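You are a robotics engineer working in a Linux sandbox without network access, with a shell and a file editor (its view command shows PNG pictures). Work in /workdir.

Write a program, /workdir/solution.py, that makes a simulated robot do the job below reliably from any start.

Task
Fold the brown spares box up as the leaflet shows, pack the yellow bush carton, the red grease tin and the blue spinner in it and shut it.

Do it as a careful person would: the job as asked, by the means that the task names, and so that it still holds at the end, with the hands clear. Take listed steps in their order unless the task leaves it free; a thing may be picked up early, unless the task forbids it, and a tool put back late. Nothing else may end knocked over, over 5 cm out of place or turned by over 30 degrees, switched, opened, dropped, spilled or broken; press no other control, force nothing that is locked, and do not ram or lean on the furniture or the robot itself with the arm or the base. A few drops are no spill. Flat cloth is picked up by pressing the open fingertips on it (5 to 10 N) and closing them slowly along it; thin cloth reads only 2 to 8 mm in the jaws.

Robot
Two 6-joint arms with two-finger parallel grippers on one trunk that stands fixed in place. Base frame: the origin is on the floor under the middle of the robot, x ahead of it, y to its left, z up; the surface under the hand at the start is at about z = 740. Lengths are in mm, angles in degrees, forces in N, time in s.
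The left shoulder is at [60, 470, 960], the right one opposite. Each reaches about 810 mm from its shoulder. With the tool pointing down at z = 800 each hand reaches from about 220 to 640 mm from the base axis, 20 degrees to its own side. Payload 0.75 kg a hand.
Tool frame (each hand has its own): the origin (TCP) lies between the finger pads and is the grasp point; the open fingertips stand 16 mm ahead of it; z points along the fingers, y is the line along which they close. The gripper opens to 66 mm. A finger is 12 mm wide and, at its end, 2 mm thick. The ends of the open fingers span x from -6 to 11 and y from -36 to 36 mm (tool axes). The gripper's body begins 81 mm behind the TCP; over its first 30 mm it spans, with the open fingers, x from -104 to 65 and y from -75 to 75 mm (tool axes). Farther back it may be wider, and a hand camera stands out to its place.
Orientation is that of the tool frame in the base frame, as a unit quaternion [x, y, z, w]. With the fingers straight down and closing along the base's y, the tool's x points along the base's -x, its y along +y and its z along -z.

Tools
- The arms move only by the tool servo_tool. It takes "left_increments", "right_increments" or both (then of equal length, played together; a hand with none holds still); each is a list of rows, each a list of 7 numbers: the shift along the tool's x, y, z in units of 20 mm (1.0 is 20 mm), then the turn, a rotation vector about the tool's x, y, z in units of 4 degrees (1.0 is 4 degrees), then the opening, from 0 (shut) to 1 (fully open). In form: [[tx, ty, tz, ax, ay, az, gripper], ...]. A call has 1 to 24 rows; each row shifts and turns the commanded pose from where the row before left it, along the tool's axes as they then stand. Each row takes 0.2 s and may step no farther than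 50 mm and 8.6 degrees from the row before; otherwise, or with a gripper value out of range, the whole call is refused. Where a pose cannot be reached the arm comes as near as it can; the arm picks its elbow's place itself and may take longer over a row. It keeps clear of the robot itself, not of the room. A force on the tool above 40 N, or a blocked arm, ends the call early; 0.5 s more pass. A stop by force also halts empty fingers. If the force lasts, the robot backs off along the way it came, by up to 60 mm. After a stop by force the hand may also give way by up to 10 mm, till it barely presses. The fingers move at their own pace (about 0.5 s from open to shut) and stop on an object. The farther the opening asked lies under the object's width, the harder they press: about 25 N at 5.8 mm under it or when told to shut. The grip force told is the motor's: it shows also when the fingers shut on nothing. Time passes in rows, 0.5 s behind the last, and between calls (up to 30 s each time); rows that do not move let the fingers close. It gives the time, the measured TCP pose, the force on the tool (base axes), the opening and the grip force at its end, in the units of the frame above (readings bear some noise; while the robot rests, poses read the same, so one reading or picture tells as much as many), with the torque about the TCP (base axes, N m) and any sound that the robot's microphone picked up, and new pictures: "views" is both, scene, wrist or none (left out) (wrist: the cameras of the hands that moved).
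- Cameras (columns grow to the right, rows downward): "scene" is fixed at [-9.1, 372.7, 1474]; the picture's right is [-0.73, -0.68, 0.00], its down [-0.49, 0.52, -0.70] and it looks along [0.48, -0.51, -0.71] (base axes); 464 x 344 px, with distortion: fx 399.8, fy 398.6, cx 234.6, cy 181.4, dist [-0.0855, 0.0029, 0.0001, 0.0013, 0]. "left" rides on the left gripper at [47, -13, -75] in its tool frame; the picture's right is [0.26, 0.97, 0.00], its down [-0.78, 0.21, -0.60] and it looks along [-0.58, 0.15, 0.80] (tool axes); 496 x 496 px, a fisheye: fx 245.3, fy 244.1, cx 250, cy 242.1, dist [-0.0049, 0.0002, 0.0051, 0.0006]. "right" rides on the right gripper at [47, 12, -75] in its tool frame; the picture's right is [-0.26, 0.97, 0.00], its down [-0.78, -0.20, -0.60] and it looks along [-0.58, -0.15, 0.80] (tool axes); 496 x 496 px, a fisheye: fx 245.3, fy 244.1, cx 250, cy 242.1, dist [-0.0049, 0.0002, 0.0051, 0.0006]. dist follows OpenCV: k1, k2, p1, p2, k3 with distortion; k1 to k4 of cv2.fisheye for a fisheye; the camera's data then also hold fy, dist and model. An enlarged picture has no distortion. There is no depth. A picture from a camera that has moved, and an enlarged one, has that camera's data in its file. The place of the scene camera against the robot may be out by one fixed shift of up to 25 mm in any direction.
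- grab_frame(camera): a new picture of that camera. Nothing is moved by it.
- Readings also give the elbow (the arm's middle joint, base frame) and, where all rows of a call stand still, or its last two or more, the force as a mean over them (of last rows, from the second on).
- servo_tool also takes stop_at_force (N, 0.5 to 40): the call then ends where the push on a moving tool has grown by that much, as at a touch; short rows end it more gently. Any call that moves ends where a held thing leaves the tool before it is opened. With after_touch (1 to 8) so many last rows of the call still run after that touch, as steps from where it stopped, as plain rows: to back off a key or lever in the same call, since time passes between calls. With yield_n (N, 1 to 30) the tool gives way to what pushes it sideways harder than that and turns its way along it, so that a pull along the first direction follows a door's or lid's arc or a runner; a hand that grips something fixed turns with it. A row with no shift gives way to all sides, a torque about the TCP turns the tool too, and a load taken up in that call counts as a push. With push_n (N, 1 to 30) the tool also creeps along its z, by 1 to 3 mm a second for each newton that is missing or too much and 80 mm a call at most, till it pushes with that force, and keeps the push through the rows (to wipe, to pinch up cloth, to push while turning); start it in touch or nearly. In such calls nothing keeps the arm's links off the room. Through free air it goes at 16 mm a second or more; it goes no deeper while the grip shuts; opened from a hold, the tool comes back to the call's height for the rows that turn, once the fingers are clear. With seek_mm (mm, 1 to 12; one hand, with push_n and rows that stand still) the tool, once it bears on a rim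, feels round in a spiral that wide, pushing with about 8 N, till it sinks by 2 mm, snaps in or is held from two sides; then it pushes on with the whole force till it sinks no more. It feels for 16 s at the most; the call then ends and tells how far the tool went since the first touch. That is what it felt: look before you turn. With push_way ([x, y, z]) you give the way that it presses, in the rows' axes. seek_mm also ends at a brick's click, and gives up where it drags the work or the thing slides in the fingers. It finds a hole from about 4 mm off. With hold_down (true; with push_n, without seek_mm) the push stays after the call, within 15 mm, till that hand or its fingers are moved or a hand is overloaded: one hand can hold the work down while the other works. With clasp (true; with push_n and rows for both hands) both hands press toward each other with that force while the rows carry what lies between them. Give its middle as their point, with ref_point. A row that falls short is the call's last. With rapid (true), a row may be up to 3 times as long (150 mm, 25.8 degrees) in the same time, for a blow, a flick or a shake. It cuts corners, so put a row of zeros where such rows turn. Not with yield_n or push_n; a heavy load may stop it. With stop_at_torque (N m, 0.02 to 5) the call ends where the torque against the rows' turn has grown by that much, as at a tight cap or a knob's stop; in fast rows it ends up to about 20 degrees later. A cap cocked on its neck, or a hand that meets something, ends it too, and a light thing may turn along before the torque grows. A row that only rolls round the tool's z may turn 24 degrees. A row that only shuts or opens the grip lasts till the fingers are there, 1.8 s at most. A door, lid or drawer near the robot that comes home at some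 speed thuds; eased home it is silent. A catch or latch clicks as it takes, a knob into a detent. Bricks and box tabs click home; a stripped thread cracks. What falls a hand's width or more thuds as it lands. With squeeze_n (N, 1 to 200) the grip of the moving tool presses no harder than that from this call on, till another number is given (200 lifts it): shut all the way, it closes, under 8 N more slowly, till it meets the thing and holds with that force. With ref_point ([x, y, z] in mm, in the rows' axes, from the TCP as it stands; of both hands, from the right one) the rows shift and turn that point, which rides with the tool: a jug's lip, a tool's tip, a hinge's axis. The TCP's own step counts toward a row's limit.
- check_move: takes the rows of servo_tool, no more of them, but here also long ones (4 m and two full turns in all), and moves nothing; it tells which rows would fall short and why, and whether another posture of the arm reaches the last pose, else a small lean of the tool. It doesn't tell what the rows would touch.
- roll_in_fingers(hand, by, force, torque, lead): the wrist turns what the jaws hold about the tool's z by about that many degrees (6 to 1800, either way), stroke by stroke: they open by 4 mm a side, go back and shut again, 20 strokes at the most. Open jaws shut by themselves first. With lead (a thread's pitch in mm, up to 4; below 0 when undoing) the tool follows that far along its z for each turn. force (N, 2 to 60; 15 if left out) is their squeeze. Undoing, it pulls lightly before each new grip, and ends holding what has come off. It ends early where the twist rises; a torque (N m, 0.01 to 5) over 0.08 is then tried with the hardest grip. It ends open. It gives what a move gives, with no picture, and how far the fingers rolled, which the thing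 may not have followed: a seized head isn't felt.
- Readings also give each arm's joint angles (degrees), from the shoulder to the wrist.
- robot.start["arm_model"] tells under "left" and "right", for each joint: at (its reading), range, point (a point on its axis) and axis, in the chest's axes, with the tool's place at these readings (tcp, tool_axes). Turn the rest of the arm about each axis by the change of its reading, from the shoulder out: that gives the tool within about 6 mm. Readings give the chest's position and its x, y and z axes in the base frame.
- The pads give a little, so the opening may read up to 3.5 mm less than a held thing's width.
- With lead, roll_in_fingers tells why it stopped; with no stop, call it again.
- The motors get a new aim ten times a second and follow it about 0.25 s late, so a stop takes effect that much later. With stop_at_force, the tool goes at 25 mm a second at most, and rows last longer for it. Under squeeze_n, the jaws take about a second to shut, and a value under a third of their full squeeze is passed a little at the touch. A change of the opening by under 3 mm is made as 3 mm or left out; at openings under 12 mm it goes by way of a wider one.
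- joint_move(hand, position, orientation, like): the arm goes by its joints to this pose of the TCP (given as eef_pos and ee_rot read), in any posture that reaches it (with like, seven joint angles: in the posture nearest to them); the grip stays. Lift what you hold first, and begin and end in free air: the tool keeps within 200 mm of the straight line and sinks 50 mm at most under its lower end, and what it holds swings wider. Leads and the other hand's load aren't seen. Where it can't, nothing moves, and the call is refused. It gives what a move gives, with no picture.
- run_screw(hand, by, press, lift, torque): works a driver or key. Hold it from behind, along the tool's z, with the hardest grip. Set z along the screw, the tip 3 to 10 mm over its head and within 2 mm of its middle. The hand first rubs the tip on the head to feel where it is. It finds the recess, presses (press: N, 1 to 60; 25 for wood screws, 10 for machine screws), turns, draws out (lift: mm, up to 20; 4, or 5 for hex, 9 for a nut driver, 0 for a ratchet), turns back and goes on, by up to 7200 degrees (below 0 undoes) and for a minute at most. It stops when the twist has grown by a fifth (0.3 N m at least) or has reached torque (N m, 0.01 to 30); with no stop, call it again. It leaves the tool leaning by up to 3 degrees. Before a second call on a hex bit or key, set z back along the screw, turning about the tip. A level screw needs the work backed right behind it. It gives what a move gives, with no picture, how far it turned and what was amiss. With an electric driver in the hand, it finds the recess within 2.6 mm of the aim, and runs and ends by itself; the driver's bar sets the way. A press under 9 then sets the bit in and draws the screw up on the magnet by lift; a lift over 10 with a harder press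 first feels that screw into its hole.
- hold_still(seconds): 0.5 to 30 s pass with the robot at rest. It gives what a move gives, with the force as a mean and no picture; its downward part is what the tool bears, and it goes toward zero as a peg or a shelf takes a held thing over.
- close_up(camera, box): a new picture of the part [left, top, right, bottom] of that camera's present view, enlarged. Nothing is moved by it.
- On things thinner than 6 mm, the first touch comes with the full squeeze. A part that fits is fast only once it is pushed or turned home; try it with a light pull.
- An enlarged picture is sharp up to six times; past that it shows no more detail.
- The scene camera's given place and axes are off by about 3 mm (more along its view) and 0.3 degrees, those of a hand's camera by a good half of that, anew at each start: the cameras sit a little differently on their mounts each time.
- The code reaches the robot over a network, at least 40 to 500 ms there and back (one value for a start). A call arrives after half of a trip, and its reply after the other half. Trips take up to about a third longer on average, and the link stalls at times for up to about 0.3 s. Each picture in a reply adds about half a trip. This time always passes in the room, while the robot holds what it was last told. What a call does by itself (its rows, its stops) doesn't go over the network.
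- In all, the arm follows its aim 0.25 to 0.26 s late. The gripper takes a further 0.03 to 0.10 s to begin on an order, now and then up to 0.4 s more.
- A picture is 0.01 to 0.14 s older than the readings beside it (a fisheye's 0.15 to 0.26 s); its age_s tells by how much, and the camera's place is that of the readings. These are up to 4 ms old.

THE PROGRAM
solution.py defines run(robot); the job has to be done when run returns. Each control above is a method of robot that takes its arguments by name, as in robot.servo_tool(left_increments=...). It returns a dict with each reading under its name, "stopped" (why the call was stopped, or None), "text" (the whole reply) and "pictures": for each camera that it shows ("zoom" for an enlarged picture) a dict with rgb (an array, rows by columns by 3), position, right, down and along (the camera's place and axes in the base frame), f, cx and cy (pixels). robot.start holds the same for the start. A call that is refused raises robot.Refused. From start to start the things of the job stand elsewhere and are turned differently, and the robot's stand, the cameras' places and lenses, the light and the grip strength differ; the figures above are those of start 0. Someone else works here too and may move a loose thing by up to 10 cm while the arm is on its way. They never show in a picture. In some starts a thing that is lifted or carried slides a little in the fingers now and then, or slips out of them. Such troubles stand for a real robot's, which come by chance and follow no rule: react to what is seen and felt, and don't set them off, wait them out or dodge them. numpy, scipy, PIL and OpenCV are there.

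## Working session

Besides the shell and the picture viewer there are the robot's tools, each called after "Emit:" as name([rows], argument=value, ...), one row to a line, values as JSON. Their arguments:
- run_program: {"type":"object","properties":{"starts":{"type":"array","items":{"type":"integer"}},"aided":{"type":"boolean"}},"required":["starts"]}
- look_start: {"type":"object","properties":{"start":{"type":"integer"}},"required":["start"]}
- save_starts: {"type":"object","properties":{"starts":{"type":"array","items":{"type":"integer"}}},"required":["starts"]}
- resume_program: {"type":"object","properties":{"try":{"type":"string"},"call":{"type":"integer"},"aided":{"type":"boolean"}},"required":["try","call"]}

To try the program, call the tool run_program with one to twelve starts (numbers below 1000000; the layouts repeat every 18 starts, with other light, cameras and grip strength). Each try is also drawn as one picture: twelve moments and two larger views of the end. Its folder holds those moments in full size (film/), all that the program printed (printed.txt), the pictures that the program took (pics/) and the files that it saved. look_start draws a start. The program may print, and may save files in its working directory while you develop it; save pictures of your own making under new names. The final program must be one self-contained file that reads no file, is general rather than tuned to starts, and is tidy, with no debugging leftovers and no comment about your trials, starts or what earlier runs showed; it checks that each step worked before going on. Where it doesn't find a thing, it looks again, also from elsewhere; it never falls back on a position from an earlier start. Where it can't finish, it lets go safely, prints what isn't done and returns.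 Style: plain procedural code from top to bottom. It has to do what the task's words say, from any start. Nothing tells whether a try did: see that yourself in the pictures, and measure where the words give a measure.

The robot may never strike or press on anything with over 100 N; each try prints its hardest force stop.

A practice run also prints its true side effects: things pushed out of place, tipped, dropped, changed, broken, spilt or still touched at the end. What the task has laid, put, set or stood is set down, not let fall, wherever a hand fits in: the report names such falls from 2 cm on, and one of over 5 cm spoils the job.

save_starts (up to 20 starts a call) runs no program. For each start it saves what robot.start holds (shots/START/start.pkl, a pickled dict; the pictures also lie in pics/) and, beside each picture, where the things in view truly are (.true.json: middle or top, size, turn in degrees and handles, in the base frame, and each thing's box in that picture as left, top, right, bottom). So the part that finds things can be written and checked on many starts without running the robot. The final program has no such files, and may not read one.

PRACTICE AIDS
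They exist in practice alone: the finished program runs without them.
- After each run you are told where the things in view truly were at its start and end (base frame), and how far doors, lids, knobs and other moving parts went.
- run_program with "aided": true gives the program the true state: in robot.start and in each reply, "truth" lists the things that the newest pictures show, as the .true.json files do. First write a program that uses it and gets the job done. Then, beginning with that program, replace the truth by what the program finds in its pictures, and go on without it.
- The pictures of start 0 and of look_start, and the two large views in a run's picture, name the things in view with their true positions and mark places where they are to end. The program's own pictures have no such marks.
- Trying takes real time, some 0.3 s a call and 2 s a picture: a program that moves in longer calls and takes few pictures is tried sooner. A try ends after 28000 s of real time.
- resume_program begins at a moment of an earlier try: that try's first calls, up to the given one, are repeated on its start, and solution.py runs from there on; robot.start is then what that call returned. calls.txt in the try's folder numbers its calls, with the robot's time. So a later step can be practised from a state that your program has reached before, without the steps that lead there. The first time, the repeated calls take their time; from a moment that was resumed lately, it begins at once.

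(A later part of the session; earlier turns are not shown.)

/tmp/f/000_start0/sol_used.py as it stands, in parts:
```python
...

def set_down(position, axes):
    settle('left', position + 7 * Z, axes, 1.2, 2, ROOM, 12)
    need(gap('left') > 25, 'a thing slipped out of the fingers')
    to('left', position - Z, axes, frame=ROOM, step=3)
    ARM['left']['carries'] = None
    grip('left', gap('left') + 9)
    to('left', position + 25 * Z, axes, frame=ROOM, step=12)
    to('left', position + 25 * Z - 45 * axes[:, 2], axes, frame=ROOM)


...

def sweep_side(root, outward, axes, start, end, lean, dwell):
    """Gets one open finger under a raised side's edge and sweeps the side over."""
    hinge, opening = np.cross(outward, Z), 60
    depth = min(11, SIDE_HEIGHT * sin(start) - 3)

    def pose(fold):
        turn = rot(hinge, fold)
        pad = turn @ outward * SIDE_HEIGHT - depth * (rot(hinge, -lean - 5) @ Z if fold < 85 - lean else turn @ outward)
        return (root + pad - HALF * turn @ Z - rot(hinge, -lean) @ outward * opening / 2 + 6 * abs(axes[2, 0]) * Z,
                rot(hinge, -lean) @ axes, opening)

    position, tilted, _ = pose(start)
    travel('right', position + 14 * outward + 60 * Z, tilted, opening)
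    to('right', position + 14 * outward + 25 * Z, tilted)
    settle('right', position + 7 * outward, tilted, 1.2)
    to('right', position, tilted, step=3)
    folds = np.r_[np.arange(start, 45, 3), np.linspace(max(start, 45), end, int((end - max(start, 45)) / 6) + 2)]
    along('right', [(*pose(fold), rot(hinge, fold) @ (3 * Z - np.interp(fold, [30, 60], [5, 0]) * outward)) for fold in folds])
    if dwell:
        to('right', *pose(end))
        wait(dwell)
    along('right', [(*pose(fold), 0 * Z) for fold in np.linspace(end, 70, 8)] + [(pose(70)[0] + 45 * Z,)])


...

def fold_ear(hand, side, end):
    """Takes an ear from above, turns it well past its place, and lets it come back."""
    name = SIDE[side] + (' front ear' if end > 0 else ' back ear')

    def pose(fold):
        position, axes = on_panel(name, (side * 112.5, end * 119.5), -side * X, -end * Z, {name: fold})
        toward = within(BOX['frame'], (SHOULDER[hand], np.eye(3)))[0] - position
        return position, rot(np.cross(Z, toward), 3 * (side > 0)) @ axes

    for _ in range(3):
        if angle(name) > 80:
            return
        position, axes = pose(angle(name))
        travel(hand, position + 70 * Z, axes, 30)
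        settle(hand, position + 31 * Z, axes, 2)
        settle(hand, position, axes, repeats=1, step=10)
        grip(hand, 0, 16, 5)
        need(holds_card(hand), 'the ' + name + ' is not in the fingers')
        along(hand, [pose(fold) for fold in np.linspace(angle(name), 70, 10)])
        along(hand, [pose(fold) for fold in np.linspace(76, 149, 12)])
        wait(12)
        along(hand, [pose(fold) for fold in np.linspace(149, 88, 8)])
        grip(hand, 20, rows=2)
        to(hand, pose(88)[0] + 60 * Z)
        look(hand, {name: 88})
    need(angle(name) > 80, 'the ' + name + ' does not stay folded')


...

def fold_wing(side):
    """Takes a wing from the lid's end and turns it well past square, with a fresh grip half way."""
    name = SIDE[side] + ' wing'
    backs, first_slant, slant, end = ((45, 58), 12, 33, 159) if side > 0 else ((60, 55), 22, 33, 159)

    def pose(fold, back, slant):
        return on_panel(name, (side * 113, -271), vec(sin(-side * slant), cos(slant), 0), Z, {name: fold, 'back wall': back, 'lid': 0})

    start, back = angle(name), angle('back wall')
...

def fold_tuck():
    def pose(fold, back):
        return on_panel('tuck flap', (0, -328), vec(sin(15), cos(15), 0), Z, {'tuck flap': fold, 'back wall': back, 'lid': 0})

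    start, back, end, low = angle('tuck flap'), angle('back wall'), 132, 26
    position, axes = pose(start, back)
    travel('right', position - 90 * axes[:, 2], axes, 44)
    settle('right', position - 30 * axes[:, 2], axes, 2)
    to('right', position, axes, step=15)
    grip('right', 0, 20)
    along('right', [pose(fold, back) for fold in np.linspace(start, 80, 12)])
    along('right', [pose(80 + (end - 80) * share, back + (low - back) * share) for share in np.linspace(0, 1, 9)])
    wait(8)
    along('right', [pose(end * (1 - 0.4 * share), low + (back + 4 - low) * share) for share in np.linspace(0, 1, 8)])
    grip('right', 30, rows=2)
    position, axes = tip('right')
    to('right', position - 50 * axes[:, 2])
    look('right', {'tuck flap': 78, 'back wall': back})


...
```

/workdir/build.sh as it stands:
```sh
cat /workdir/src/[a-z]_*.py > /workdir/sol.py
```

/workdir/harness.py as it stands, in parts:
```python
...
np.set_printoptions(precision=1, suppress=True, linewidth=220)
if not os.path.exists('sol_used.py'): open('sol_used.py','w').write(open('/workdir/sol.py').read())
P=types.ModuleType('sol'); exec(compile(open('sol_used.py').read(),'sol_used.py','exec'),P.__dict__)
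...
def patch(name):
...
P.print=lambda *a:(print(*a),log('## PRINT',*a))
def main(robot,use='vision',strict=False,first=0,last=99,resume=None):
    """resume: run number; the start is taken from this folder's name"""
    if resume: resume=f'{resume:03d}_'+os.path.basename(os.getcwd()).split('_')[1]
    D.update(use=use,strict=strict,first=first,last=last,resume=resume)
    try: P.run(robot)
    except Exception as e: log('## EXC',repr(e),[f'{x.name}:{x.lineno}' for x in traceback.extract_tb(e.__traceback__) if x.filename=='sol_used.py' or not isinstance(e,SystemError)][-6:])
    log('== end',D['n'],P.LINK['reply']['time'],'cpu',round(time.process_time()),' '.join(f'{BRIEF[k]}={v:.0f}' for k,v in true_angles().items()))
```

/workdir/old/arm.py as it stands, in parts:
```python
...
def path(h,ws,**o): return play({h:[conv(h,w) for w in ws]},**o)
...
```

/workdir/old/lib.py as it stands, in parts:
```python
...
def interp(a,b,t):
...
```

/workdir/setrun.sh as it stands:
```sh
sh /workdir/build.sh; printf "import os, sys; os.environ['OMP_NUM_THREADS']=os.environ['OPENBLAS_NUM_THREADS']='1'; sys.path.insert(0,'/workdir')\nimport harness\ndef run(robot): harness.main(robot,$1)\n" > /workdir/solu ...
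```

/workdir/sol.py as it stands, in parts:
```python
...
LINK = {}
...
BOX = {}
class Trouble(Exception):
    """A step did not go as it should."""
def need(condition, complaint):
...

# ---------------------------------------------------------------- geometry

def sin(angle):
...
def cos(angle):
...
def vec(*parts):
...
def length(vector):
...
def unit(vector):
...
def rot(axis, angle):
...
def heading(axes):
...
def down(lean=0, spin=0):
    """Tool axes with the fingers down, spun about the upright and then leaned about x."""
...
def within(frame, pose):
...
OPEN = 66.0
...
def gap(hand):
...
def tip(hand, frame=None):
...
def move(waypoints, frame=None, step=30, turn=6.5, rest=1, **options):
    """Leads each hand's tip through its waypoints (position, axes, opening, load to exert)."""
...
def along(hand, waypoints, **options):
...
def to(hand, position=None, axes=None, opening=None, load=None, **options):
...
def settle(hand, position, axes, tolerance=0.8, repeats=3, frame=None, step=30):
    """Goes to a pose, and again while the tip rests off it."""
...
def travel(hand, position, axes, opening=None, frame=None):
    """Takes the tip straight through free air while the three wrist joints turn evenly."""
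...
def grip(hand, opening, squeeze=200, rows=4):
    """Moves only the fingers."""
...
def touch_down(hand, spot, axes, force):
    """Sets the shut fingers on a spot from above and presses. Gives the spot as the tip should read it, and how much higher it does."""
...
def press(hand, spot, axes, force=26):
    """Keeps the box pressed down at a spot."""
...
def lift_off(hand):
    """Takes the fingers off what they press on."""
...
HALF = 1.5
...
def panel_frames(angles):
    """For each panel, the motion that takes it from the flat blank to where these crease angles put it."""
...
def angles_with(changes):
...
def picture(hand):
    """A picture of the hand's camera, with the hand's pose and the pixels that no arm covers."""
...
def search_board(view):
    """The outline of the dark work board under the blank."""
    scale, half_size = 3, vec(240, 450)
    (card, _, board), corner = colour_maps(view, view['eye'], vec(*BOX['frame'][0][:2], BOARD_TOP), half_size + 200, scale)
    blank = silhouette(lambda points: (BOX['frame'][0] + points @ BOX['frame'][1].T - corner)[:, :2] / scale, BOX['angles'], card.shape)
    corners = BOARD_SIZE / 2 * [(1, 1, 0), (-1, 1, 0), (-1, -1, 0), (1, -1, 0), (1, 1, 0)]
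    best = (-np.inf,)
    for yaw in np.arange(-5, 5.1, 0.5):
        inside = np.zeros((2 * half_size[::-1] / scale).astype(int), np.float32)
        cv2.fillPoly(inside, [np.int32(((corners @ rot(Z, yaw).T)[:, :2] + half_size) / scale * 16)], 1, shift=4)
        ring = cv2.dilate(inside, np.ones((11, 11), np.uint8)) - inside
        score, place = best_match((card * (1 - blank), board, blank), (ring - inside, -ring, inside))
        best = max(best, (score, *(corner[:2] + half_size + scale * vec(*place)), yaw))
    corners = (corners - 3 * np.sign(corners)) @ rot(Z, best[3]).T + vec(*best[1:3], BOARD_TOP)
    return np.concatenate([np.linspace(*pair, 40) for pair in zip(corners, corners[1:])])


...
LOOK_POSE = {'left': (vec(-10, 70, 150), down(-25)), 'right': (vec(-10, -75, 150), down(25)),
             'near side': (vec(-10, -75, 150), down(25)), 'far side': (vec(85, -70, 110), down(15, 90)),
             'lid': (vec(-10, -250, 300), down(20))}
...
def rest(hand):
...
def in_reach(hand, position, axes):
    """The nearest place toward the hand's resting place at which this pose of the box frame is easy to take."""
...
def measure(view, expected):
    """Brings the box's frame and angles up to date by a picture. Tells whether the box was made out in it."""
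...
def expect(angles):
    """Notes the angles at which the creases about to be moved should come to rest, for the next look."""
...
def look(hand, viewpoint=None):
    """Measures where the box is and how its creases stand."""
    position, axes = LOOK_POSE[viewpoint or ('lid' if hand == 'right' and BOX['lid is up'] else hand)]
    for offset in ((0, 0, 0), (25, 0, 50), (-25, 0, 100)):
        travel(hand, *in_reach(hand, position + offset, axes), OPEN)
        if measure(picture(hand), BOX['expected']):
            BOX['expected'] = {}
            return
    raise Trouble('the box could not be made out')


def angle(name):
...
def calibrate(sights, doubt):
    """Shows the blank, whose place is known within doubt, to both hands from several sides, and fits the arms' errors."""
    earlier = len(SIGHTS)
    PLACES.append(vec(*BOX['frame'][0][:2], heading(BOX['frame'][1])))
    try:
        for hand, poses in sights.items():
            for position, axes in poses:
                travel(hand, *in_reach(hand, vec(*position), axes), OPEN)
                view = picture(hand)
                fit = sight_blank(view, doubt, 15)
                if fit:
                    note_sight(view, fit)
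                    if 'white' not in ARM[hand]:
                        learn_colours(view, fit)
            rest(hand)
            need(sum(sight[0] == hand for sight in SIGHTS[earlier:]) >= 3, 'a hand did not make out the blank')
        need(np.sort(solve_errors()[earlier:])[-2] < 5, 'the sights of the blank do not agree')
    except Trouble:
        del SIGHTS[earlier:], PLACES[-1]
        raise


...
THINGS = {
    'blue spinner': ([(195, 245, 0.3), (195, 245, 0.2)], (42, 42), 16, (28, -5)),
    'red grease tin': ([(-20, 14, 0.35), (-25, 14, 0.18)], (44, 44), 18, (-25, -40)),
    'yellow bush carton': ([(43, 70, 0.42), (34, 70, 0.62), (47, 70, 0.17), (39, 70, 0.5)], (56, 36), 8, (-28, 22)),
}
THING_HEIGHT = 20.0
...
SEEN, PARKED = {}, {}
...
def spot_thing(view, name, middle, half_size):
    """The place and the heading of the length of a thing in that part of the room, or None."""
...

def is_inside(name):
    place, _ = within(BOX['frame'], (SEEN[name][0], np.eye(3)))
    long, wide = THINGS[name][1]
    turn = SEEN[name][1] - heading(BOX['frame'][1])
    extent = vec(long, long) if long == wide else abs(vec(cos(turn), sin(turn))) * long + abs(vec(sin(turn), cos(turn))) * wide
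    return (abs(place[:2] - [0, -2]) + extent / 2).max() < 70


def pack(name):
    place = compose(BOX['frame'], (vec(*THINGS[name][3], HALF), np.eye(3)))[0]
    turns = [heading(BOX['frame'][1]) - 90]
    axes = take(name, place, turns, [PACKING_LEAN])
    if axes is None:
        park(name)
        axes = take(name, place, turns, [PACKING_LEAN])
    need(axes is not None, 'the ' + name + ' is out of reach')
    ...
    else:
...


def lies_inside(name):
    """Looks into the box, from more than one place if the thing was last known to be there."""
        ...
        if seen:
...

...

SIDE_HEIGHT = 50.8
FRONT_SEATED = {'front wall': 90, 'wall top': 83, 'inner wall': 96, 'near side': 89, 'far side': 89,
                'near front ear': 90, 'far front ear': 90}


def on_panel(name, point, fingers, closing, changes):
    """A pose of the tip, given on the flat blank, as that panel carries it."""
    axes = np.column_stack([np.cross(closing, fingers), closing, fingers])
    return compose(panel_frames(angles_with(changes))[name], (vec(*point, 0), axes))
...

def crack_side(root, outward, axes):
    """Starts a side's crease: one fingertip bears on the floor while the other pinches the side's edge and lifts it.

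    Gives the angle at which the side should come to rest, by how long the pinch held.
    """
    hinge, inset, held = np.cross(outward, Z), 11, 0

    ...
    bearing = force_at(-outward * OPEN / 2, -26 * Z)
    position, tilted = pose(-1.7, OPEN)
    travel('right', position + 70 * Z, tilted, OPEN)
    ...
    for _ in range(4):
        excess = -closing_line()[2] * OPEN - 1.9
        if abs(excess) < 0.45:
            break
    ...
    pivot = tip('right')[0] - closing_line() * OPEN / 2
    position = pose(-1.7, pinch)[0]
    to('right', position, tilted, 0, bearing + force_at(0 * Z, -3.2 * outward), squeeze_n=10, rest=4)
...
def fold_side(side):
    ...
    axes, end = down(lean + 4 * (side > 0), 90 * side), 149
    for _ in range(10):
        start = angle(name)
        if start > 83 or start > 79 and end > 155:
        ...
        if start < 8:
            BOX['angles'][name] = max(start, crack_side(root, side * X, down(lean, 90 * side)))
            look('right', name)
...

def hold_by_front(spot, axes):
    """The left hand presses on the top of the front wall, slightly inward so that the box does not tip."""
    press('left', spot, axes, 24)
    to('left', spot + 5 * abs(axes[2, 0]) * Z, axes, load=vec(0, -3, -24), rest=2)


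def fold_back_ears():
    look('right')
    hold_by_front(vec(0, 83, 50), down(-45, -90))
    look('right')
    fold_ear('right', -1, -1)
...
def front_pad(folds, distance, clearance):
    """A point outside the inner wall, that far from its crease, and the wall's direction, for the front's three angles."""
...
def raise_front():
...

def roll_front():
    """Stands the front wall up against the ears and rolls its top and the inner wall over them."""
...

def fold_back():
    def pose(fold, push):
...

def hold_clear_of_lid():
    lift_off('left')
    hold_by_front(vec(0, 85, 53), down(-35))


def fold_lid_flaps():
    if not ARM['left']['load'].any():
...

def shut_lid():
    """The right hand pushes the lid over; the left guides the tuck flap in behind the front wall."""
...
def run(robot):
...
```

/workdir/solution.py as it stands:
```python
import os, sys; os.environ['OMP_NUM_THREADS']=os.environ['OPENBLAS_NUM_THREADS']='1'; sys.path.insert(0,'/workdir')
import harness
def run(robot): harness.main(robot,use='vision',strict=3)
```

```bash
cd /workdir && cp -r src old/src_093 && cat > ed.py <<'E'
def sub(f,a,b,n=1):
    f={'a':'src/a_motion.py','b':'src/b_vision.py','c':'src/c_look.py','d':'src/d_things.py','e':'src/e_fold.py','f':'src/f_run.py'}.get(f,f)
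    s=open(f).read(); assert s.count(a)>=1,(f,a); assert n==0 or s.count(a)==n,(f,a,s.count(a)); open(f,'w').write(s.replace(a,b))
def between(f,a,b,new):
    f={'a':'src/a_motion.py','b':'src/b_vision.py','c':'src/c_look.py','d':'src/d_things.py','e':'src/e_fold.py','f':'src/f_run.py'}.get(f,f)
    s=open(f).read(); i=s.index(a); j=s.index(b,i) if b else len(s); open(f,'w').write(s[:i]+new+s[j:])
E
python3 - <<'E'
from ed import *
sub('b',"corners = (corners - 3 * np.sign(corners))","corners = (corners - vec(4, 10, 0) * np.sign(corners))")
sub('c','''    """Measures where the box is and how its creases stand."""''','''    """Measures where the box is and how its creases stand. Gives the picture."""''')
sub('c','''        if measure(picture(hand), BOX['expected']):
            BOX['expected'] = {}
            return''','''        view = picture(hand)
        if measure(view, BOX['expected']):
            BOX['expected'] = {}
            return view''')
# crack depth
sub('e','''def crack_side(root, outward, axes):
    """Starts a side's crease: one fingertip bears on the floor while the other pinches the side's edge and lifts it.
''','''def crack_side(root, outward, axes, depth):
    """Starts a side's crease: one fingertip bears on the floor while the other, lower by depth, pinches the side's edge and lifts it.
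''')
sub('e',"hinge, inset, held = np.cross(outward, Z), 11, 0","hinge, inset, held, dip = np.cross(outward, Z), 11, 0, -np.degrees(depth / OPEN)")
sub('e',"pose(-1.7, OPEN)","pose(dip, OPEN)"); sub('e',"pose(-1.7, pinch)","pose(dip, pinch)")
sub('e','''* OPEN - 1.9
        if abs(excess) < 0.45:''','''* OPEN - depth
        if abs(excess) < 0.3:''')
sub('e',"""    for _ in range(10):
        start = angle(name)""","""    for deeper in (0, 0.4, 0, 0.8, -0.4) * 3:
        start = angle(name)""")
sub('e',"crack_side(root, side * X, down(lean, 90 * side)))","crack_side(root, side * X, down(lean, 90 * side), 2.2 - 0.2 * side + deeper))")
# holds
between('e',"def hold_by_front","def fold_back_ears",'''def hold_by_front(spot, axes):
    """The left hand presses on the top of the front wall, slightly inward so that the box does not tip."""
    lift_off('left')
    spot, excess = touch_down('left', spot, axes, 12)
    if abs(excess) < 6:
        to('left', spot, axes, load=vec(0, -3, -24), rest=2)
    need(length(tip('left')[0] - spot) < 7, 'the fingers did not come down on the front wall')


''')
sub('e',"hold_by_front(vec(0, 83, 50), down(-45, -90))","hold_by_front(vec(0, 80, 50), down(-45, -90))")
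sub('e','''def hold_clear_of_lid():
    lift_off('left')
    hold_by_front(vec(0, 85, 53), down(-35))


''','')
sub('e',"hold_clear_of_lid()","hold_by_front(*CLEAR_OF_LID)",2)
sub('e',"SIDE_HEIGHT = 50.8\n","SIDE_HEIGHT = 50.8\nCLEAR_OF_LID = (vec(0, 81.5, 53), down(-35))\n")
# front
between('e',"def roll_front","def fold_back():",'''def rolling_pose(folds, distance, lean, push, clearance=2.5, behind=np.inf):
    """One finger on the inner wall, that far from its crease; the other no farther out than behind."""
    pad, way = front_pad(folds, distance, clearance)
    opening = min(60, behind - pad[1])
    return pad + opening / 2 * rot(X, -lean) @ Y, down(-lean), opening, push * rot(X, way) @ Z * [0, way < 200, 1]


def roll_front():
    """Stands the front wall up against the ears and rolls its top over them."""
    folds = [angle(name) for name in ('front wall', 'wall top', 'inner wall')]
    position, axes = rolling_pose(folds, 38, 30, 0, 12)[:2]
    travel('left', vec(0, position[1] + 40, 150), axes, 60)
    to('left', position + 40 * Y + 20 * Z, axes)
    settle('left', position, axes, 1.5)
    along('left', [rolling_pose((folds[0] + (88 - folds[0]) * share, 5, 5), 38, 30 - 10 * share, 2.5) for share in np.linspace(0, 1, 5)])
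    for top in (14, 24, 36, 50, 65, 80, 92):
        to('left', *rolling_pose((90, top, 12), np.interp(top, [30, 90], [38, 30]), np.interp(top, [14, 80], [20, 0]), 3.5))


def regain_front():
    """Stands a front up again that was rolled and has sprung back: one finger behind the wall, the other over the inner wall."""
    def pose(fold, height, push=0):
        turn = rot(X, fold - 90)
        return 86.5 * Y + turn @ vec(0, -18, height), turn @ down(-15), 44, -push * turn @ Y

    start = angle('front wall') - 10
    travel('left', *pose(start + 10, 130)[:3])
    settle('left', *pose(start, 72)[:2], 2)
    along('left', [pose(start, 44)] + [pose(fold, 44, 2.5) for fold in np.linspace(start + 10, 89, 8)], step=10)


def turn_inner_wall_down():
    """Turns the inner wall down, rocking the pinch so that its tabs ride over the floor toward their slots."""
    for stage in (((22, 28), (34, 28)), ((44, 30), (54, 32)), ((62, 34),)):
        along('left', [rolling_pose((90, 92, inner), distance, 0, 4, behind=89) for inner, distance in stage], squeeze_n=25)
    to('left', vec(0, 76, 14), down(), 0, -5 * Z, rest=4, squeeze_n=200)
    rock_pinch(12)


def rock_pinch(width):
    def lean_by(lean):
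        to('left', vec(0, 88, height) - gap('left') / 2 * rot(X, -lean) @ Y, down(-lean), 0, -5 * Z, rest=3)

    height = tip('left')[0][2]
    for lean in (3, 6, 9, 12, 15):
        lean_by(lean)
        if gap('left') < width:
            break
    lean_by(lean / 2)
    lean_by(0)


def pinch_low():
    """Takes a fresh, hard grip of the double wall just above the floor."""
    opening = gap('left') + 7
    to('left', load=0 * Z)
    grip('left', opening, 9, 3)
    to('left', vec(0, 89.5 - opening / 2, tip('left')[0][2]), down())
    to('left', vec(0, 89.5 - (opening + 4) / 2, 10), down(), opening + 4, step=3)
    to('left', vec(0, 83, 10), down(), 0, rest=5, squeeze_n=200)
    if gap('left') > 8.7:
        rock_pinch(10)


def seat_front():
    """Slides the pinched inner wall down, then presses on the wall's top, till both tabs have clicked into their slots."""
    for regrips in (2, 1, 0):
        to('left', vec(0, 83.1, tip('left')[0][2]), down(), 0, -5 * Z, squeeze_n=9, rest=3)
        for force in (12, 19):
            if LINK['clicks'] < 2:
                to('left', vec(0, 83.1, tip('left')[0][2] - 1), down(), 0, -force * Z, rest=2)
        if LINK['clicks'] >= 2 or not regrips:
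            break
        pinch_low()
    to('left', load=0 * Z)
    grip('left', 16, 9, 3)
    grip('left', 30, rows=3)
    to('left', vec(0, 83, 110))
    for x, force in ((0, 22), (-45, 26), (45, 26)):
        if LINK['clicks'] < 2:
            press('left', vec(x, 82, 54), down(0, -90), force)
            lift_off('left')


def fold_front():
    look('left')
    if angle('front wall') < 25:
        LINK['clicks'] = 0
        raise_front()
    else:
        press('right', vec(0, -30, HALF), down(38))
    for _ in range(4):
        look('left')
        need(angle('front wall') > 25, 'the front wall did not rise')
        if angle('front wall') > 75:
            travel('left', vec(0, 80, 100), down(), 24)
            settle('left', vec(0, 80, 62), down())
            to('left', vec(0, 80, 24), step=8)
            pinch_low()
        else:
            (regain_front if angle('wall top') > 30 else roll_front)()
            turn_inner_wall_down()
        BOX['angles'].update(FRONT_SEATED)
        expect(FRONT_SPRUNG)
        seat_front()
        if LINK['clicks'] >= 2:
            BOX['expected'] = {}
            look('left')
            lift_off('right')
            return
    raise Trouble('the tabs of the inner wall did not click into their slots')


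''')
sub('e',"\n\ndef on_panel","FRONT_SPRUNG = {'front wall': 46, 'wall top': 56, 'inner wall': 59}\n\n\ndef on_panel")
# lid
between('e',"def shut_lid","",'''def check_packing():
    """Takes hold for shutting the lid, once the three things are seen to lie clear of where its flaps go."""
    for checks in (2, 1, 0):
        look('left')
        hold_by_front(*CLEAR_OF_LID)
        expect({'back wall': angle('back wall')})
        view = look('right')
        if angle('lid') > 10 or not checks or all(seen_inside(view, name) and is_clear(name, 73) for name in THINGS):
            return
        pack_things()


def shut_lid():
    """The right hand pushes the lid over; the left guides the tuck flap in behind the front wall."""
    def pose(back, lid, push=1.0, clearance=2):
        origin, axes = panel_frames(angles_with({'back wall': back, 'lid': lid}))['lid']
        return (origin + axes @ vec(0, -273, -clearance), down(np.interp(back + lid, [40, 90, 130, 180], [84, 62, 48, 35])),
                0, push * axes @ Z)

    def push_to(*folds):
        along('right', [pose(90, fold, np.interp(fold, [70, 78], [1.5, 2])) for fold in folds])
        need(length(tip('right')[0] - pose(90, folds[-1])[0]) < 9, 'the lid caught on something')

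    check_packing()
    back, lid = angle('back wall'), angle('lid')
    position, axes = pose(back, lid, 0, 14)[:2]
    travel('right', vec(0, -350, 260), down(55), 0)
    travel('right', position - 80 * Y + 20 * Z, axes)
    along('right', [(position - 60 * Y, axes), (position, axes)])
    expect({'back wall': 54, 'lid': 52})
    along('right', [pose(fold, lid) for fold in np.linspace(back, 88, 9)])
    for folds in ((8, 16, 26), (32, 36), (40, 44), (48, 52)):
        if folds[0] > lid:
            push_to(*folds)
    to('left', load=0 * Z)
    along('left', [(vec(0, 100, 65),), (vec(0, 108, 82), down(-60))])
    push_to(60, 70)
    to('left', vec(0, 70, 80), down(-60), step=8)
    move({'left': [(vec(0, 74, 62), down(-60))], 'right': [pose(90, 78, 2)]}, step=5)
    need(length(tip('left')[0] - vec(0, 74, 62)) < 9, 'the tuck flap missed its place')
    to('left', vec(0, 130, 90), down(-60))
    push_to(83)
    for fold in (86, 87.5, 89, 90.5):
        if tip('right')[0][2] > 57.5:
            push_to(fold)
    to('right', tip('right')[0] + 30 * Z, load=0 * Z, step=5)
    BOX['angles'].update(LID_SHUT)
    rest('left')
    look('right')
    need(angle('back wall') + angle('lid') > 160, 'the lid sprang open')
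    expect(LID_SHUT)
    look('right', 'right')
    need(angle('back wall') + angle('lid') > 172, 'the lid did not stay down')


''')
sub('e',"FRONT_SPRUNG = {","LID_SHUT = {'back wall': 88, 'lid': 90, 'tuck flap': 89}\nFRONT_SPRUNG = {")
# packing
between('d',"def is_inside","def pack(name)",'''def is_clear(name, limit):
    """Whether a thing, as last seen, keeps within that distance of the box's middle, both ways."""
    place, _ = within(BOX['frame'], (SEEN[name][0], np.eye(3)))
    long, wide = THINGS[name][1]
    turn = SEEN[name][1] - heading(BOX['frame'][1])
    extent = vec(long, long) if long == wide else abs(vec(cos(turn), sin(turn))) * long + abs(vec(sin(turn), cos(turn))) * wide
    return (abs(place[:2] - [0, -2]) + extent / 2).max() < limit


''')
between('d',"def lies_inside","# ------",'''def seen_inside(view, name):
    seen = spot_thing(view, name, BOX['frame'][0] + (HALF + THING_HEIGHT / 2) * Z, vec(110, 110))
    if seen:
        SEEN[name] = seen
    return seen is not None and is_clear(name, 90)


def lies_inside(name):
    """Looks into the box, from more than one place if the thing was last known to be there."""
    for offset in ((0, 0, 0), (20, -30, 30), (-30, 0, 60)):
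        travel('left', *in_reach('left', LOOK_POSE['left'][0] + offset, LOOK_POSE['left'][1]), OPEN)
        if seen_inside(picture('left'), name):
            return True
        if not is_clear(name, 90):
            break
    return False


def slide_inward(name):
    """Presses on a thing that lies by a wall of the box and draws it toward the middle."""
    place = within(BOX['frame'], (SEEN[name][0], np.eye(3)))[0] * [1, 1, 0]
    way = np.clip(place, -36, 36) - place
    way *= 1 + 4 / max(length(way), 1)
    axes = down(-8, -90 * (abs(place[0]) < abs(place[1])) + 90)
    spot, excess = touch_down('left', place + 0.3 * way + (HALF + THING_HEIGHT) * Z, axes, 6)
    if abs(excess) < 6:
        to('left', spot + way, axes, load=3 * unit(way) - 6 * Z, step=3)
    lift_off('left')


def pack_things():
    lift_off('left')
    rest('right')
    for name in THINGS:
        for attempts in range(4, -1, -1):
            look('left')
            inside = lies_inside(name)
            if inside and is_clear(name, 71 if attempts else 90):
                break
            need(attempts, 'the ' + name + ' does not lie in the box')
            if inside:
                slide_inward(name)
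            else:
                travel('left', vec(-30, 200, 120), down(-16, -60))
                pack(name)


''')
sub('harness.py',"def main(robot,use='vision',strict=False,first=0,last=99,resume=None):","def main(robot,use='vision',strict=False,first=0,last=99,resume=None,hack=None):")
sub('harness.py',"    try: P.run(robot)","    if hack: exec(open('/workdir/'+hack).read(),globals())\n    try: P.run(robot)")
E
sh build.sh; grep -n "is_inside" sol.py; grep -E "== step (5|6|10)" runs/093_start{9,10,1,13}/log.txt; tail -5 src/e_fold.py
```

```text
runs/093_start9/log.txt:== step 5 folding the front wall call 431 t 784.3 cpu 25
runs/093_start10/log.txt:== step 5 folding the front wall call 430 t 764.9 cpu 23
runs/093_start1/log.txt:== step 5 folding the front wall call 491 t 934.4 cpu 30
runs/093_start1/log.txt:== step 6 folding the back ears call 561 t 1055.9 cpu 34
runs/093_start1/log.txt:== step 10 shutting the lid call 846 t 1656.3 cpu 48
runs/093_start13/log.txt:== step 5 folding the front wall call 412 t 685.9 cpu 22
runs/093_start13/log.txt:== step 6 folding the back ears call 477 t 780.6 cpu 24
runs/093_start13/log.txt:== step 10 shutting the lid call 774 t 1301.9 cpu 35
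    expect(LID_SHUT)
    look('right', 'right')
    need(angle('back wall') + angle('lid') > 172, 'the lid did not stay down')
```

```bash
cd /workdir && python3 - <<'E'
from ed import *
sub('d',"""    axes = down(-8, -90 * (abs(place[0]) < abs(place[1])) + 90)
    spot, excess = touch_down('left', place + 0.3 * way + (HALF + THING_HEIGHT) * Z, axes, 6)
    if abs(excess) < 6:
        to('left', spot + way, axes, load""","""    spot, excess = touch_down('left', place + 0.3 * way + (HALF + THING_HEIGHT) * Z, down(), 6)
    if abs(excess) < 6:
        to('left', spot + way, down(), load""")
sub('e',"""        if angle('front wall') > 75:
""","""        expect(FRONT_SPRUNG)
        if angle('front wall') > 75:
""")
sub('e',"""        BOX['angles'].update(FRONT_SEATED)
        expect(FRONT_SPRUNG)
""","""        BOX['angles'].update(FRONT_SEATED)
""")
E
sh setrun.sh "use='vision',strict=2,first=5,last=5,resume=93"
```

```text
(no output)
```

Emit:
resume_program(try="093_start9", call=431, aided=true)

```text
start 9: the program ran to its end; ended at 915 s after 80 calls; force stops 0; side effects: none; picture: runs/094_start9/film.png
truly, at the start (base frame, mm): brown spares box middle [445.0, -80.0, 749.0], turned -179.0 degrees; yellow bush carton middle [550.0, 176.0, 758.0], turned -97.0 degrees; brown spares box inside top [445.0, -81.0, 751.0], turned -179.0 degrees; red grease tin middle [492.0, 177.0, 758.0], turned -4.0 degrees; blue spinner middle [298.0, 150.0, 758.0], turned -31.0 degrees; brown spares box right side middle [337.0, -81.0, 749.0], turned to -0.0 degrees (shut 90.0, open 0.0); brown spares box right front ear middle [336.0, 31.0, 749.0], turned to -0.0 degrees (shut 90.0, open 0.0); brown spares box right back ear middle [339.0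, -193.0, 749.0], turned to 0.0 degrees (shut 90.0, open 0.0); brown spares box inner wall middle [442.0, 90.0, 749.0], turned to 0.0 degrees (shut 90.0, open 0.0); brown spares box front wall middle [443.0, 33.0, 749.0], turned to -0.0 degrees (shut 90.0, open 0.0); brown spares box wall top middle [442.0, 61.0, 749.0], turned to -0.0 degrees (shut 90.0, open 0.0); black work board middle [445.0, -126.0, 744.0], turned -89.0 degrees; brown spares box back wall middle [446.0, -192.0, 749.0], turned to -0.0 degrees (shut 90.0, open 0.0); purple plug middle [543.0, 341.0, 746.0], turned 90.0 degrees; brown spares box left front ear middle [550.0, 34.0, 749.0], turned to -0.0 degrees (shut 90.0, open 0.0); brown spares box right lid wing middle [351.0, -304.0, 749.0], turned to 0.0 degrees (shut 90.0, open 0.0)
truly, at the end (base frame, mm): brown spares box middle [379.0, -10.0, 749.0], turned 178.0 degrees; yellow bush carton middle [322.0, 428.0, 750.0], turned -90.0 degrees; brown spares box inside top [379.0, -12.0, 751.0], turned 178.0 degrees; red grease tin middle [320.0, 347.0, 750.0], turned -64.0 degrees; blue spinner middle [321.0, 504.0, 750.0], turned 149.0 degrees; brown spares box back wall middle [375.0, -122.0, 749.0], turned to -0.0 degrees (shut 90.0, open 0.0); brown spares box wall top middle [383.0, 73.0, 801.0], turned to 80.0 degrees (shut 90.0, open 0.0); brown spares box left side middle [461.0, -14.0, 775.0], turned to 88.7 degrees (shut 90.0, open 0.0); brown spares box right side middle [297.0, -7.0, 775.0], turned to 88.7 degrees (shut 90.0, open 0.0); brown spares box left back ear middle [460.0, -125.0, 775.0], turned to -7.2 degrees (shut 90.0, open 0.0); brown spares box right back ear middle [287.0, -118.0, 775.0], turned to -12.0 degrees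 (shut 90.0, open 0.0); black work board middle [444.0, -126.0, 744.0], turned -89.0 degrees; brown spares box inner wall middle [383.0, 69.0, 777.0], turned to 99.1 degrees (shut 90.0, open 0.0); brown spares box front wall middle [383.0, 76.0, 775.0], turned to 89.5 degrees (shut 90.0, open 0.0); brown spares box right front ear middle [330.0, 75.0, 776.0], turned to 89.6 degrees (shut 90.0, open 0.0); brown spares box lid middle [370.0, -229.0, 749.0], turned to -0.0 degrees (shut 90.0, open 0.0)
truly, parts that move: brown spares box right side turns from 90 (shut) to 0 (open) degrees: -0 at the start, -0 to 145.8 on the way, 88.7 at the end; brown spares box right front ear turns from 90 (shut) to 0 (open) degrees: -0 at the start, -26.9 to 148.6 on the way, 89.6 at the end; brown spares box right back ear turns from 90 (shut) to 0 (open) degrees: 0 at the start, -26.8 to 0 on the way, -12 at the end; brown spares box inner wall turns from 90 (shut) to 0 (open) degrees: 0 at the start, 0 to 107.2 on the way, 99.1 at the end; brown spares box front wall turns from 90 (shut) to 0 (open) degrees: -0 at the start, -0 to 90.6 on the way, 89.5 at the end; brown spares box wall top turns from 90 (shut) to 0 (open) degrees: -0 at the start, -0 to 98 on the way, 80 at the end; brown spares box back wall turns from 90 (shut) to 0 (open) degrees: -0 at the start, -0.4 to 1.4 on the way, -0 at the end; brown spares box left front ear turns from 90 (shut) to 0 (open) degrees: -0 at the start, -19.9 to 149.1 on the way, 89.6 at the end
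```

```bash
cd /workdir; cat > fr.sh <<'E'
# fr.sh RUN: the front's log
for d in /workdir/runs/$1_*; do echo "--- ${d##*/}"; grep -E "^[0-9]+ (turn_inner|seat_front|pinch_low|regain|rock)|click|TROUBLE|EXC|## look|!!" $d/log.txt | grep -vE "press>|lift_off" | sed -E 's/ +/ /g; s/turn_inner_wall_down/turn/; s/seat_front/seat/; s/rock_pinch>lean_by/rock/; s/ box[-0-9,]+//; s/ (eNF|eFF|sN|sF)=[0-9]+//g' | cut -c1-120 | tail -${2:-40}; done
E
sh fr.sh 094
```

```text
--- 094_start9
## look 434 l True 97 [382.8 -3.2] -1.6 err [-0.3 -0.3 0.2] 
## look 449 r True 91 91 [382.7 -3.2] -1.6 err [-0.4 0.2 0.1] fw=11(3)
## look 464 l True 95 94 [382.9 -4.6] -1.7 err [-0.2 -0.9 0.1] fw=48 top=2 in=2
478 turn l [-1. 73. 38.] e [-0.9 1. 1.2] Fz 7 g 33.8 | fw=89 in=21 top=98
480 turn l [ 1. 75. 27.] e [0.6 0.2 1.4] Fz 10 g 29.1 | in=41
482 turn l [ 0. 76. 21.] e [ 0.2 -0.3 -0.3] Fz 0 g 27.2 | in=53
483 turn l [ 0. 78. 21.] e [0.4 1.9 6.7] Fz 21 g 20.4 | in=62
484 turn>rock l [ 0. 79. 21.] e [0.4 1.1 0.1] Fz 0 g 18.9 | in=66 top=94
485 turn>rock l [ 0. 79. 22.] e [ 0.3 0.5 -0.1] Fz 0 g 18.2 | in=70 top=92
486 turn>rock l [ 0. 80. 22.] e [ 0. 1.3 -0.1] Fz -1 g 16.2 | in=81 top=84
487 turn>rock l [ 0. 81. 22.] e [ 0.3 1.1 -0.2] Fz 1 g 14.5 | in=91 top=78
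488 turn>rock l [ 0. 82. 23.] e [0. 0.5 0. ] Fz 0 g 13.6 | in=100 top=72
489 turn>rock l [ 0. 82. 22.] e [0.2 0.9 0.7] Fz 9 g 12.2 | 
490 turn>rock l [ 0. 82. 21.] e [0.4 0.5 0.6] Fz 10 g 12.4 | 
491 seat l [ 0. 82. 21.] e [ 0.4 -0.7 0. ] Fz 8 g 12.6 | 
492 seat l [ 0. 82. 21.] e [ 0.4 -0.7 1. ] Fz 11 g 12.6 | 
493 seat l [-0. 82. 20.] e [-0. -0.6 -0.4] Fz 14 g 12.6 | 
494 seat>pinch_low l [-0. 83. 20.] e [-0.2 0. 0.2] Fz 0 g 12.6 | in=102
495 seat>pinch_low l [-0. 83. 20.] e [-0.3 0.1 0.1] Fz 1 g 19.4 | 
496 seat>pinch_low l [-0. 79. 21.] e [-0.3 -0.5 0.8] Fz 4 g 20.1 | in=89
497 seat>pinch_low l [ 1. 77. 12.] e [ 1.2 -0.6 1.5] Fz 5 g 24.0 | in=84 top=77
498 seat>pinch_low l [ 1. 84. 12.] e [1.3 0.7 1.7] Fz -3 g 8.3 | in=107 top=73
499 seat l [ 1. 84. 12.] e [ 1.3 0.7 -0.2] Fz 8 g 8.7 | 
500 seat l [ 1. 84. 11.] e [1.3 0.8 0.9] Fz 9 g 8.7 | 
 >> 501 heard: click, click
501 seat l [ 1. 84. 10.] e [ 0.8 1.1 -0.3] Fz 14 g 9.0 | in=100 top=80
502 seat l [ 1. 84. 10.] e [-0.2 -0.2 -0.2] Fz -4 g 8.8 | 
503 seat l [ 1. 84. 10.] e [-0.3 -0.2 -0.3] Fz 1 g 15.8 | 
504 seat l [ 1. 84. 10.] e [-0.3 -0.3 -0.4] Fz 1 g 29.8 | 
505 seat l [ 0. 83. 110.] e [0. 0. 0.] Fz -8 g 29.8 | 
## look 509 l True 98 [383. -5.5] -1.7 err [-0.1 -0.8 0.1] top=83(80) in=96(99)
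## EXC SystemError('last') ['run:1823']
```

```bash
cd /workdir && cat > hack.py <<'E'
# development only: provoke the recovery paths on some start numbers
START=int(os.path.basename(os.getcwd()).split('start')[1])
PLAN={20:[('rock_pinch',1)],
      21:[('shut_lid',4,'left')],
      23:[('fold_wing',9),('fold_tuck',6)],
      24:[('sweep_side',8),('fold_ear',6),('raise_front',22),('fold_back',22)],
      26:[('set_down',1),('roll_front',9)]}.get(START,[])
COUNT={}
if PLAN: D['strict']=len(PLAN)+3
if START==22:
    for n,p in (('blue spinner',(52,-5)),('yellow bush carton',(-28,44))): P.THINGS[n]=(*P.THINGS[n][:3],p)
@patch('move')
def _(old,w,*a,**k):
    names=[f.name for f in traceback.extract_stack() if f.filename=='sol_used.py']
    for item in list(PLAN):
        if item[0] in names and (len(item)<3 or list(w)==[item[2]] and names[-2]==item[0]):
            COUNT[item]=COUNT.get(item,0)+1
            if COUNT[item]>=item[1]: PLAN.remove(item); P.need(False,'INJECTED in '+item[0])
    old(w,*a,**k)
E
sh setrun.sh "use='vision',strict=4,hack='hack.py'"
```

```text
(no output)
```

Emit:
run_program(starts=[5,7,10,13,16,17,20,21,22,23,24,26], aided=true)

```text
start 5: the program ran to its end; ended at 1434 s after 859 calls; force stops 0; side effects: none; picture: runs/095_start5/film.png
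truly, at the start (base frame, mm): brown spares box middle [398.0, -147.0, 749.0], turned 179.0 degrees; yellow bush carton middle [379.0, 84.0, 758.0], turned 4.0 degrees; brown spares box inside top [398.0, -149.0, 751.0], turned 179.0 degrees; red grease tin middle [523.0, 62.0, 758.0], turned -131.0 degrees; blue spinner middle [372.0, 201.0, 757.0], turned 38.0 degrees; brown spares box inner wall middle [401.0, 22.0, 749.0], turned to 0.0 degrees (shut 90.0, open 0.0); brown spares box wall top middle [401.0, -6.0, 749.0], turned to 0.0 degrees (shut 90.0, open 0.0); brown spares box right front ear middle [293.0, -33.0, 749.0], turned to -0.0 degrees (shut 90.0, open 0.0); brown spares box front wall middle [400.0, -35.0, 749.0], turned to -0.0 degrees (shut 90.0, open 0.0); brown spares box right side middle [291.0, -145.0, 749.0], turned to -0.0 degrees (shut 90.0, open 0.0); black work board middle [397.0, -194.0, 744.0], turned -91.0 degrees; brown spares box right back ear middle [288.0, -257.0, 749.0], turned to 0.0 degrees (shut 90.0, open 0.0); brown spares box back wall middle [395.0, -260.0, 749.0], turned to -0.0 degrees (shut 90.0, open 0.0); brown spares box left front ear middle [507.0, -37.0, 749.0], turned to -0.0 degrees (shut 90.0, open 0.0); brown spares box left side middle [505.0, -150.0, 749.0], turned to -0.0 degrees (shut 90.0, open 0.0); purple plug middle [493.0, 291.0, 746.0], turned 90.0 degrees
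truly, at the end (base frame, mm): brown spares box middle [374.0, -12.0, 749.0], turned 172.0 degrees; yellow bush carton middle [350.0, 14.0, 761.0], turned -98.0 degrees; brown spares box inside top [373.0, -14.0, 751.0], turned 172.0 degrees; red grease tin middle [343.0, -46.0, 761.0], turned 11.0 degrees; blue spinner middle [399.0, -17.0, 761.0], turned 34.0 degrees; red plug middle [493.0, 333.0, 746.0], turned 90.0 degrees; white plug middle [493.0, 375.0, 746.0], turned 90.0 degrees; purple plug middle [493.0, 291.0, 746.0], turned 90.0 degrees; brown spares box wall top middle [385.0, 71.0, 801.0], turned to 89.7 degrees (shut 90.0, open 0.0); brown spares box right front ear middle [333.0, 78.0, 775.0], turned to 89.6 degrees (shut 90.0, open 0.0); brown spares box front wall middle [386.0, 74.0, 775.0], turned to 89.4 degrees (shut 90.0, open 0.0); brown spares box lid flap middle [384.0, 62.0, 781.0], turned to 87.5 degrees (shut 90.0, open 0.0); brown spares box inner wall middle [385.0, 67.0, 775.0], turned to 89.5 degrees (shut 90.0, open 0.0); black work board middle [396.0, -194.0, 744.0], turned -91.0 degrees; red lead middle [612.0, 333.0, 743.0]; brown spares box back wall middle [361.0, -99.0, 775.0], turned to 87.5 degrees (shut 90.0, open 0.0)
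truly, parts that move: brown spares box inner wall turns from 90 (shut) to 0 (open) degrees: 0 at the start, 0 to 106.2 on the way, 89.5 at the end; brown spares box wall top turns from 90 (shut) to 0 (open) degrees: 0 at the start, 0 to 97.4 on the way, 89.7 at the end; brown spares box right front ear turns from 90 (shut) to 0 (open) degrees: -0 at the start, -22.1 to 148.9 on the way, 89.6 at the end; brown spares box front wall turns from 90 (shut) to 0 (open) degrees: -0 at the start, -0 to 91.8 on the way, 89.4 at the end; brown spares box right side turns from 90 (shut) to 0 (open) degrees: -0 at the start, -0 to 144.1 on the way, 89.2 at the end; brown spares box right back ear turns from 90 (shut) to 0 (open) degrees: 0 at the start, -22.1 to 148.5 on the way, 89.4 at the end; brown spares box back wall turns from 90 (shut) to 0 (open) degrees: -0 at the start, -2.2 to 87.6 on the way, 87.5 at the end; brown spares box left front ear turns from 90 (shut) to 0 (open) degrees: -0 at the start, -11.5 to 147.2 on the way, 89.6 at the end
The box is folded, packed and shut.

start 7: the program ran to its end; ended at 1462 s after 937 calls; force stops 0; side effects: none; picture: runs/095_start7/film.png
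truly, at the start (base frame, mm): brown spares box middle [412.0, -138.0, 749.0], turned 179.0 degrees; yellow bush carton middle [554.0, 187.0, 758.0], turned 159.0 degrees; brown spares box inside top [412.0, -139.0, 751.0], turned 179.0 degrees; red grease tin middle [396.0, 172.0, 758.0], turned 46.0 degrees; blue spinner middle [527.0, 52.0, 758.0], turned -45.0 degrees; brown spares box right side middle [305.0, -136.0, 749.0], turned to -0.0 degrees (shut 90.0, open 0.0); brown spares box right front ear middle [307.0, -23.0, 749.0], turned to -0.0 degrees (shut 90.0, open 0.0); brown spares box front wall middle [414.0, -25.0, 749.0], turned to -0.0 degrees (shut 90.0, open 0.0); black work board middle [411.0, -184.0, 744.0], turned -91.0 degrees; brown spares box wall top middle [414.0, 3.0, 749.0], turned to -0.0 degrees (shut 90.0, open 0.0); brown spares box right back ear middle [303.0, -248.0, 749.0], turned to 0.0 degrees (shut 90.0, open 0.0); brown spares box back wall middle [410.0, -250.0, 749.0], turned to -0.0 degrees (shut 90.0, open 0.0); brown spares box inner wall middle [415.0, 32.0, 749.0], turned to 0.0 degrees (shut 90.0, open 0.0); brown spares box left side middle [519.0, -139.0, 749.0], turned to -0.0 degrees (shut 90.0, open 0.0); brown spares box left front ear middle [521.0, -27.0, 749.0], turned to -0.0 degrees (shut 90.0, open 0.0); brown spares box left back ear middle [517.0, -251.0, 749.0], turned to 0.0 degrees (shut 90.0, open 0.0)
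truly, at the end (base frame, mm): brown spares box middle [396.0, -11.0, 749.0], turned 180.0 degrees; yellow bush carton middle [323.0, 353.0, 750.0], turned 90.0 degrees; brown spares box inside top [396.0, -13.0, 751.0], turned 180.0 degrees; red grease tin middle [323.0, 427.0, 750.0], turned 46.0 degrees; blue spinner middle [322.0, 511.0, 750.0], turned 104.0 degrees; red plug middle [493.0, 333.0, 746.0], turned 90.0 degrees; purple plug middle [493.0, 291.0, 746.0], turned 90.0 degrees; white plug middle [493.0, 375.0, 746.0], turned 90.0 degrees; brown spares box inner wall middle [396.0, 159.0, 750.0], turned to -0.0 degrees (shut 90.0, open 0.0); brown spares box lid flap middle [394.0, -333.0, 749.0], turned to 0.0 degrees (shut 90.0, open 0.0); brown spares box wall top middle [396.0, 130.0, 750.0], turned to -0.0 degrees (shut 90.0, open 0.0); brown spares box right front ear middle [289.0, 102.0, 750.0], turned to -0.0 degrees (shut 90.0, open 0.0); brown spares box right lid wing middle [298.0, -233.0, 749.0], turned to -0.0 degrees (shut 90.0, open 0.0); brown spares box front wall middle [396.0, 101.0, 750.0], turned to 0.0 degrees (shut 90.0, open 0.0); brown spares box lid middle [395.0, -230.0, 749.0], turned to 0.0 degrees (shut 90.0, open 0.0); brown spares box left lid wing middle [491.0, -234.0, 749.0], turned to 0.0 degrees (shut 90.0, open 0.0)
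truly, parts that move: brown spares box right side turns from 90 (shut) to 0 (open) degrees: -0 at the start, -0 to 1.4 on the way, 0.6 at the end; brown spares box right front ear turns from 90 (shut) to 0 (open) degrees: -0 at the start, -0 to -0 on the way, -0 at the end; brown spares box front wall turns from 90 (shut) to 0 (open) degrees: -0 at the start, -0 to 0.1 on the way, 0 at the end; brown spares box wall top turns from 90 (shut) to 0 (open) degrees: -0 at the start, -0 to -0 on the way, -0 at the end; brown spares box right back ear turns from 90 (shut) to 0 (open) degrees: 0 at the start, 0 to 0 on the way, 0 at the end; brown spares box back wall turns from 90 (shut) to 0 (open) degrees: -0 at the start, -0 to 0.1 on the way, -0 at the end; brown spares box inner wall turns from 90 (shut) to 0 (open) degrees: 0 at the start, 0 to 0 on the way, -0 at the end; brown spares box left side turns from 90 (shut) to 0 (open) degrees: -0 at the start, -0 to 0.1 on the way, 0 at the end
While folding the sides: the near side does not stand.
While folding the sides: the near side does not stand.
While folding the sides: the near side does not stand.
Not done: folding the sides, folding the front ears, folding the front wall, folding the back ears, folding the back wall, folding the wings and the tuck flap, packing the three things, shutting the lid.

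start 10: the program ran to its end; ended at 1421 s after 790 calls; force stops 0; side effects: none; picture: runs/095_start10/film.png
truly, at the start (base frame, mm): brown spares box middle [352.0, -103.0, 749.0], turned 180.0 degrees; yellow bush carton middle [511.0, 118.0, 758.0], turned 90.0 degrees; brown spares box inside top [352.0, -105.0, 751.0], turned 180.0 degrees; red grease tin middle [347.0, 226.0, 758.0], turned 41.0 degrees; blue spinner middle [492.0, 247.0, 756.0], turned 11.0 degrees; brown spares box inner wall middle [352.0, 66.0, 749.0], turned to 0.0 degrees (shut 90.0, open 0.0); brown spares box right side middle [245.0, -103.0, 749.0], turned to -0.0 degrees (shut 90.0, open 0.0); purple plug middle [443.0, 341.0, 746.0], turned 90.0 degrees; brown spares box right front ear middle [245.0, 9.0, 749.0], turned to -0.0 degrees (shut 90.0, open 0.0); brown spares box wall top middle [352.0, 38.0, 749.0], turned to -0.0 degrees (shut 90.0, open 0.0); brown spares box front wall middle [352.0, 9.0, 749.0], turned to -0.0 degrees (shut 90.0, open 0.0); black work board middle [352.0, -150.0, 744.0], turned -90.0 degrees; red plug middle [443.0, 383.0, 746.0], turned 90.0 degrees; brown spares box right back ear middle [245.0, -215.0, 749.0], turned to 0.0 degrees (shut 90.0, open 0.0); brown spares box left front ear middle [459.0, 9.0, 749.0], turned to -0.0 degrees (shut 90.0, open 0.0); brown spares box back wall middle [352.0, -216.0, 749.0], turned to -0.0 degrees (shut 90.0, open 0.0)
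truly, at the end (base frame, mm): brown spares box middle [361.0, -7.0, 749.0], turned 178.0 degrees; yellow bush carton middle [330.0, 20.0, 761.0], turned -92.0 degrees; brown spares box inside top [361.0, -8.0, 751.0], turned 178.0 degrees; red grease tin middle [333.0, -40.0, 761.0], turned 39.0 degrees; blue spinner middle [387.0, -9.0, 761.0], turned 0.0 degrees; red plug middle [443.0, 383.0, 746.0], turned 90.0 degrees; white plug middle [443.0, 425.0, 746.0], turned 90.0 degrees; brown spares box wall top middle [364.0, 77.0, 801.0], turned to 90.3 degrees (shut 90.0, open 0.0); brown spares box right front ear middle [311.0, 79.0, 775.0], turned to 89.6 degrees (shut 90.0, open 0.0); brown spares box front wall middle [364.0, 80.0, 775.0], turned to 89.4 degrees (shut 90.0, open 0.0); brown spares box lid flap middle [364.0, 68.0, 783.0], turned to 88.2 degrees (shut 90.0, open 0.0); brown spares box inner wall middle [364.0, 73.0, 775.0], turned to 88.9 degrees (shut 90.0, open 0.0); purple lead middle [562.0, 340.0, 743.0]; red lead middle [562.0, 383.0, 743.0]; white lead middle [562.0, 425.0, 743.0]; black work board middle [351.0, -149.0, 744.0], turned -90.0 degrees
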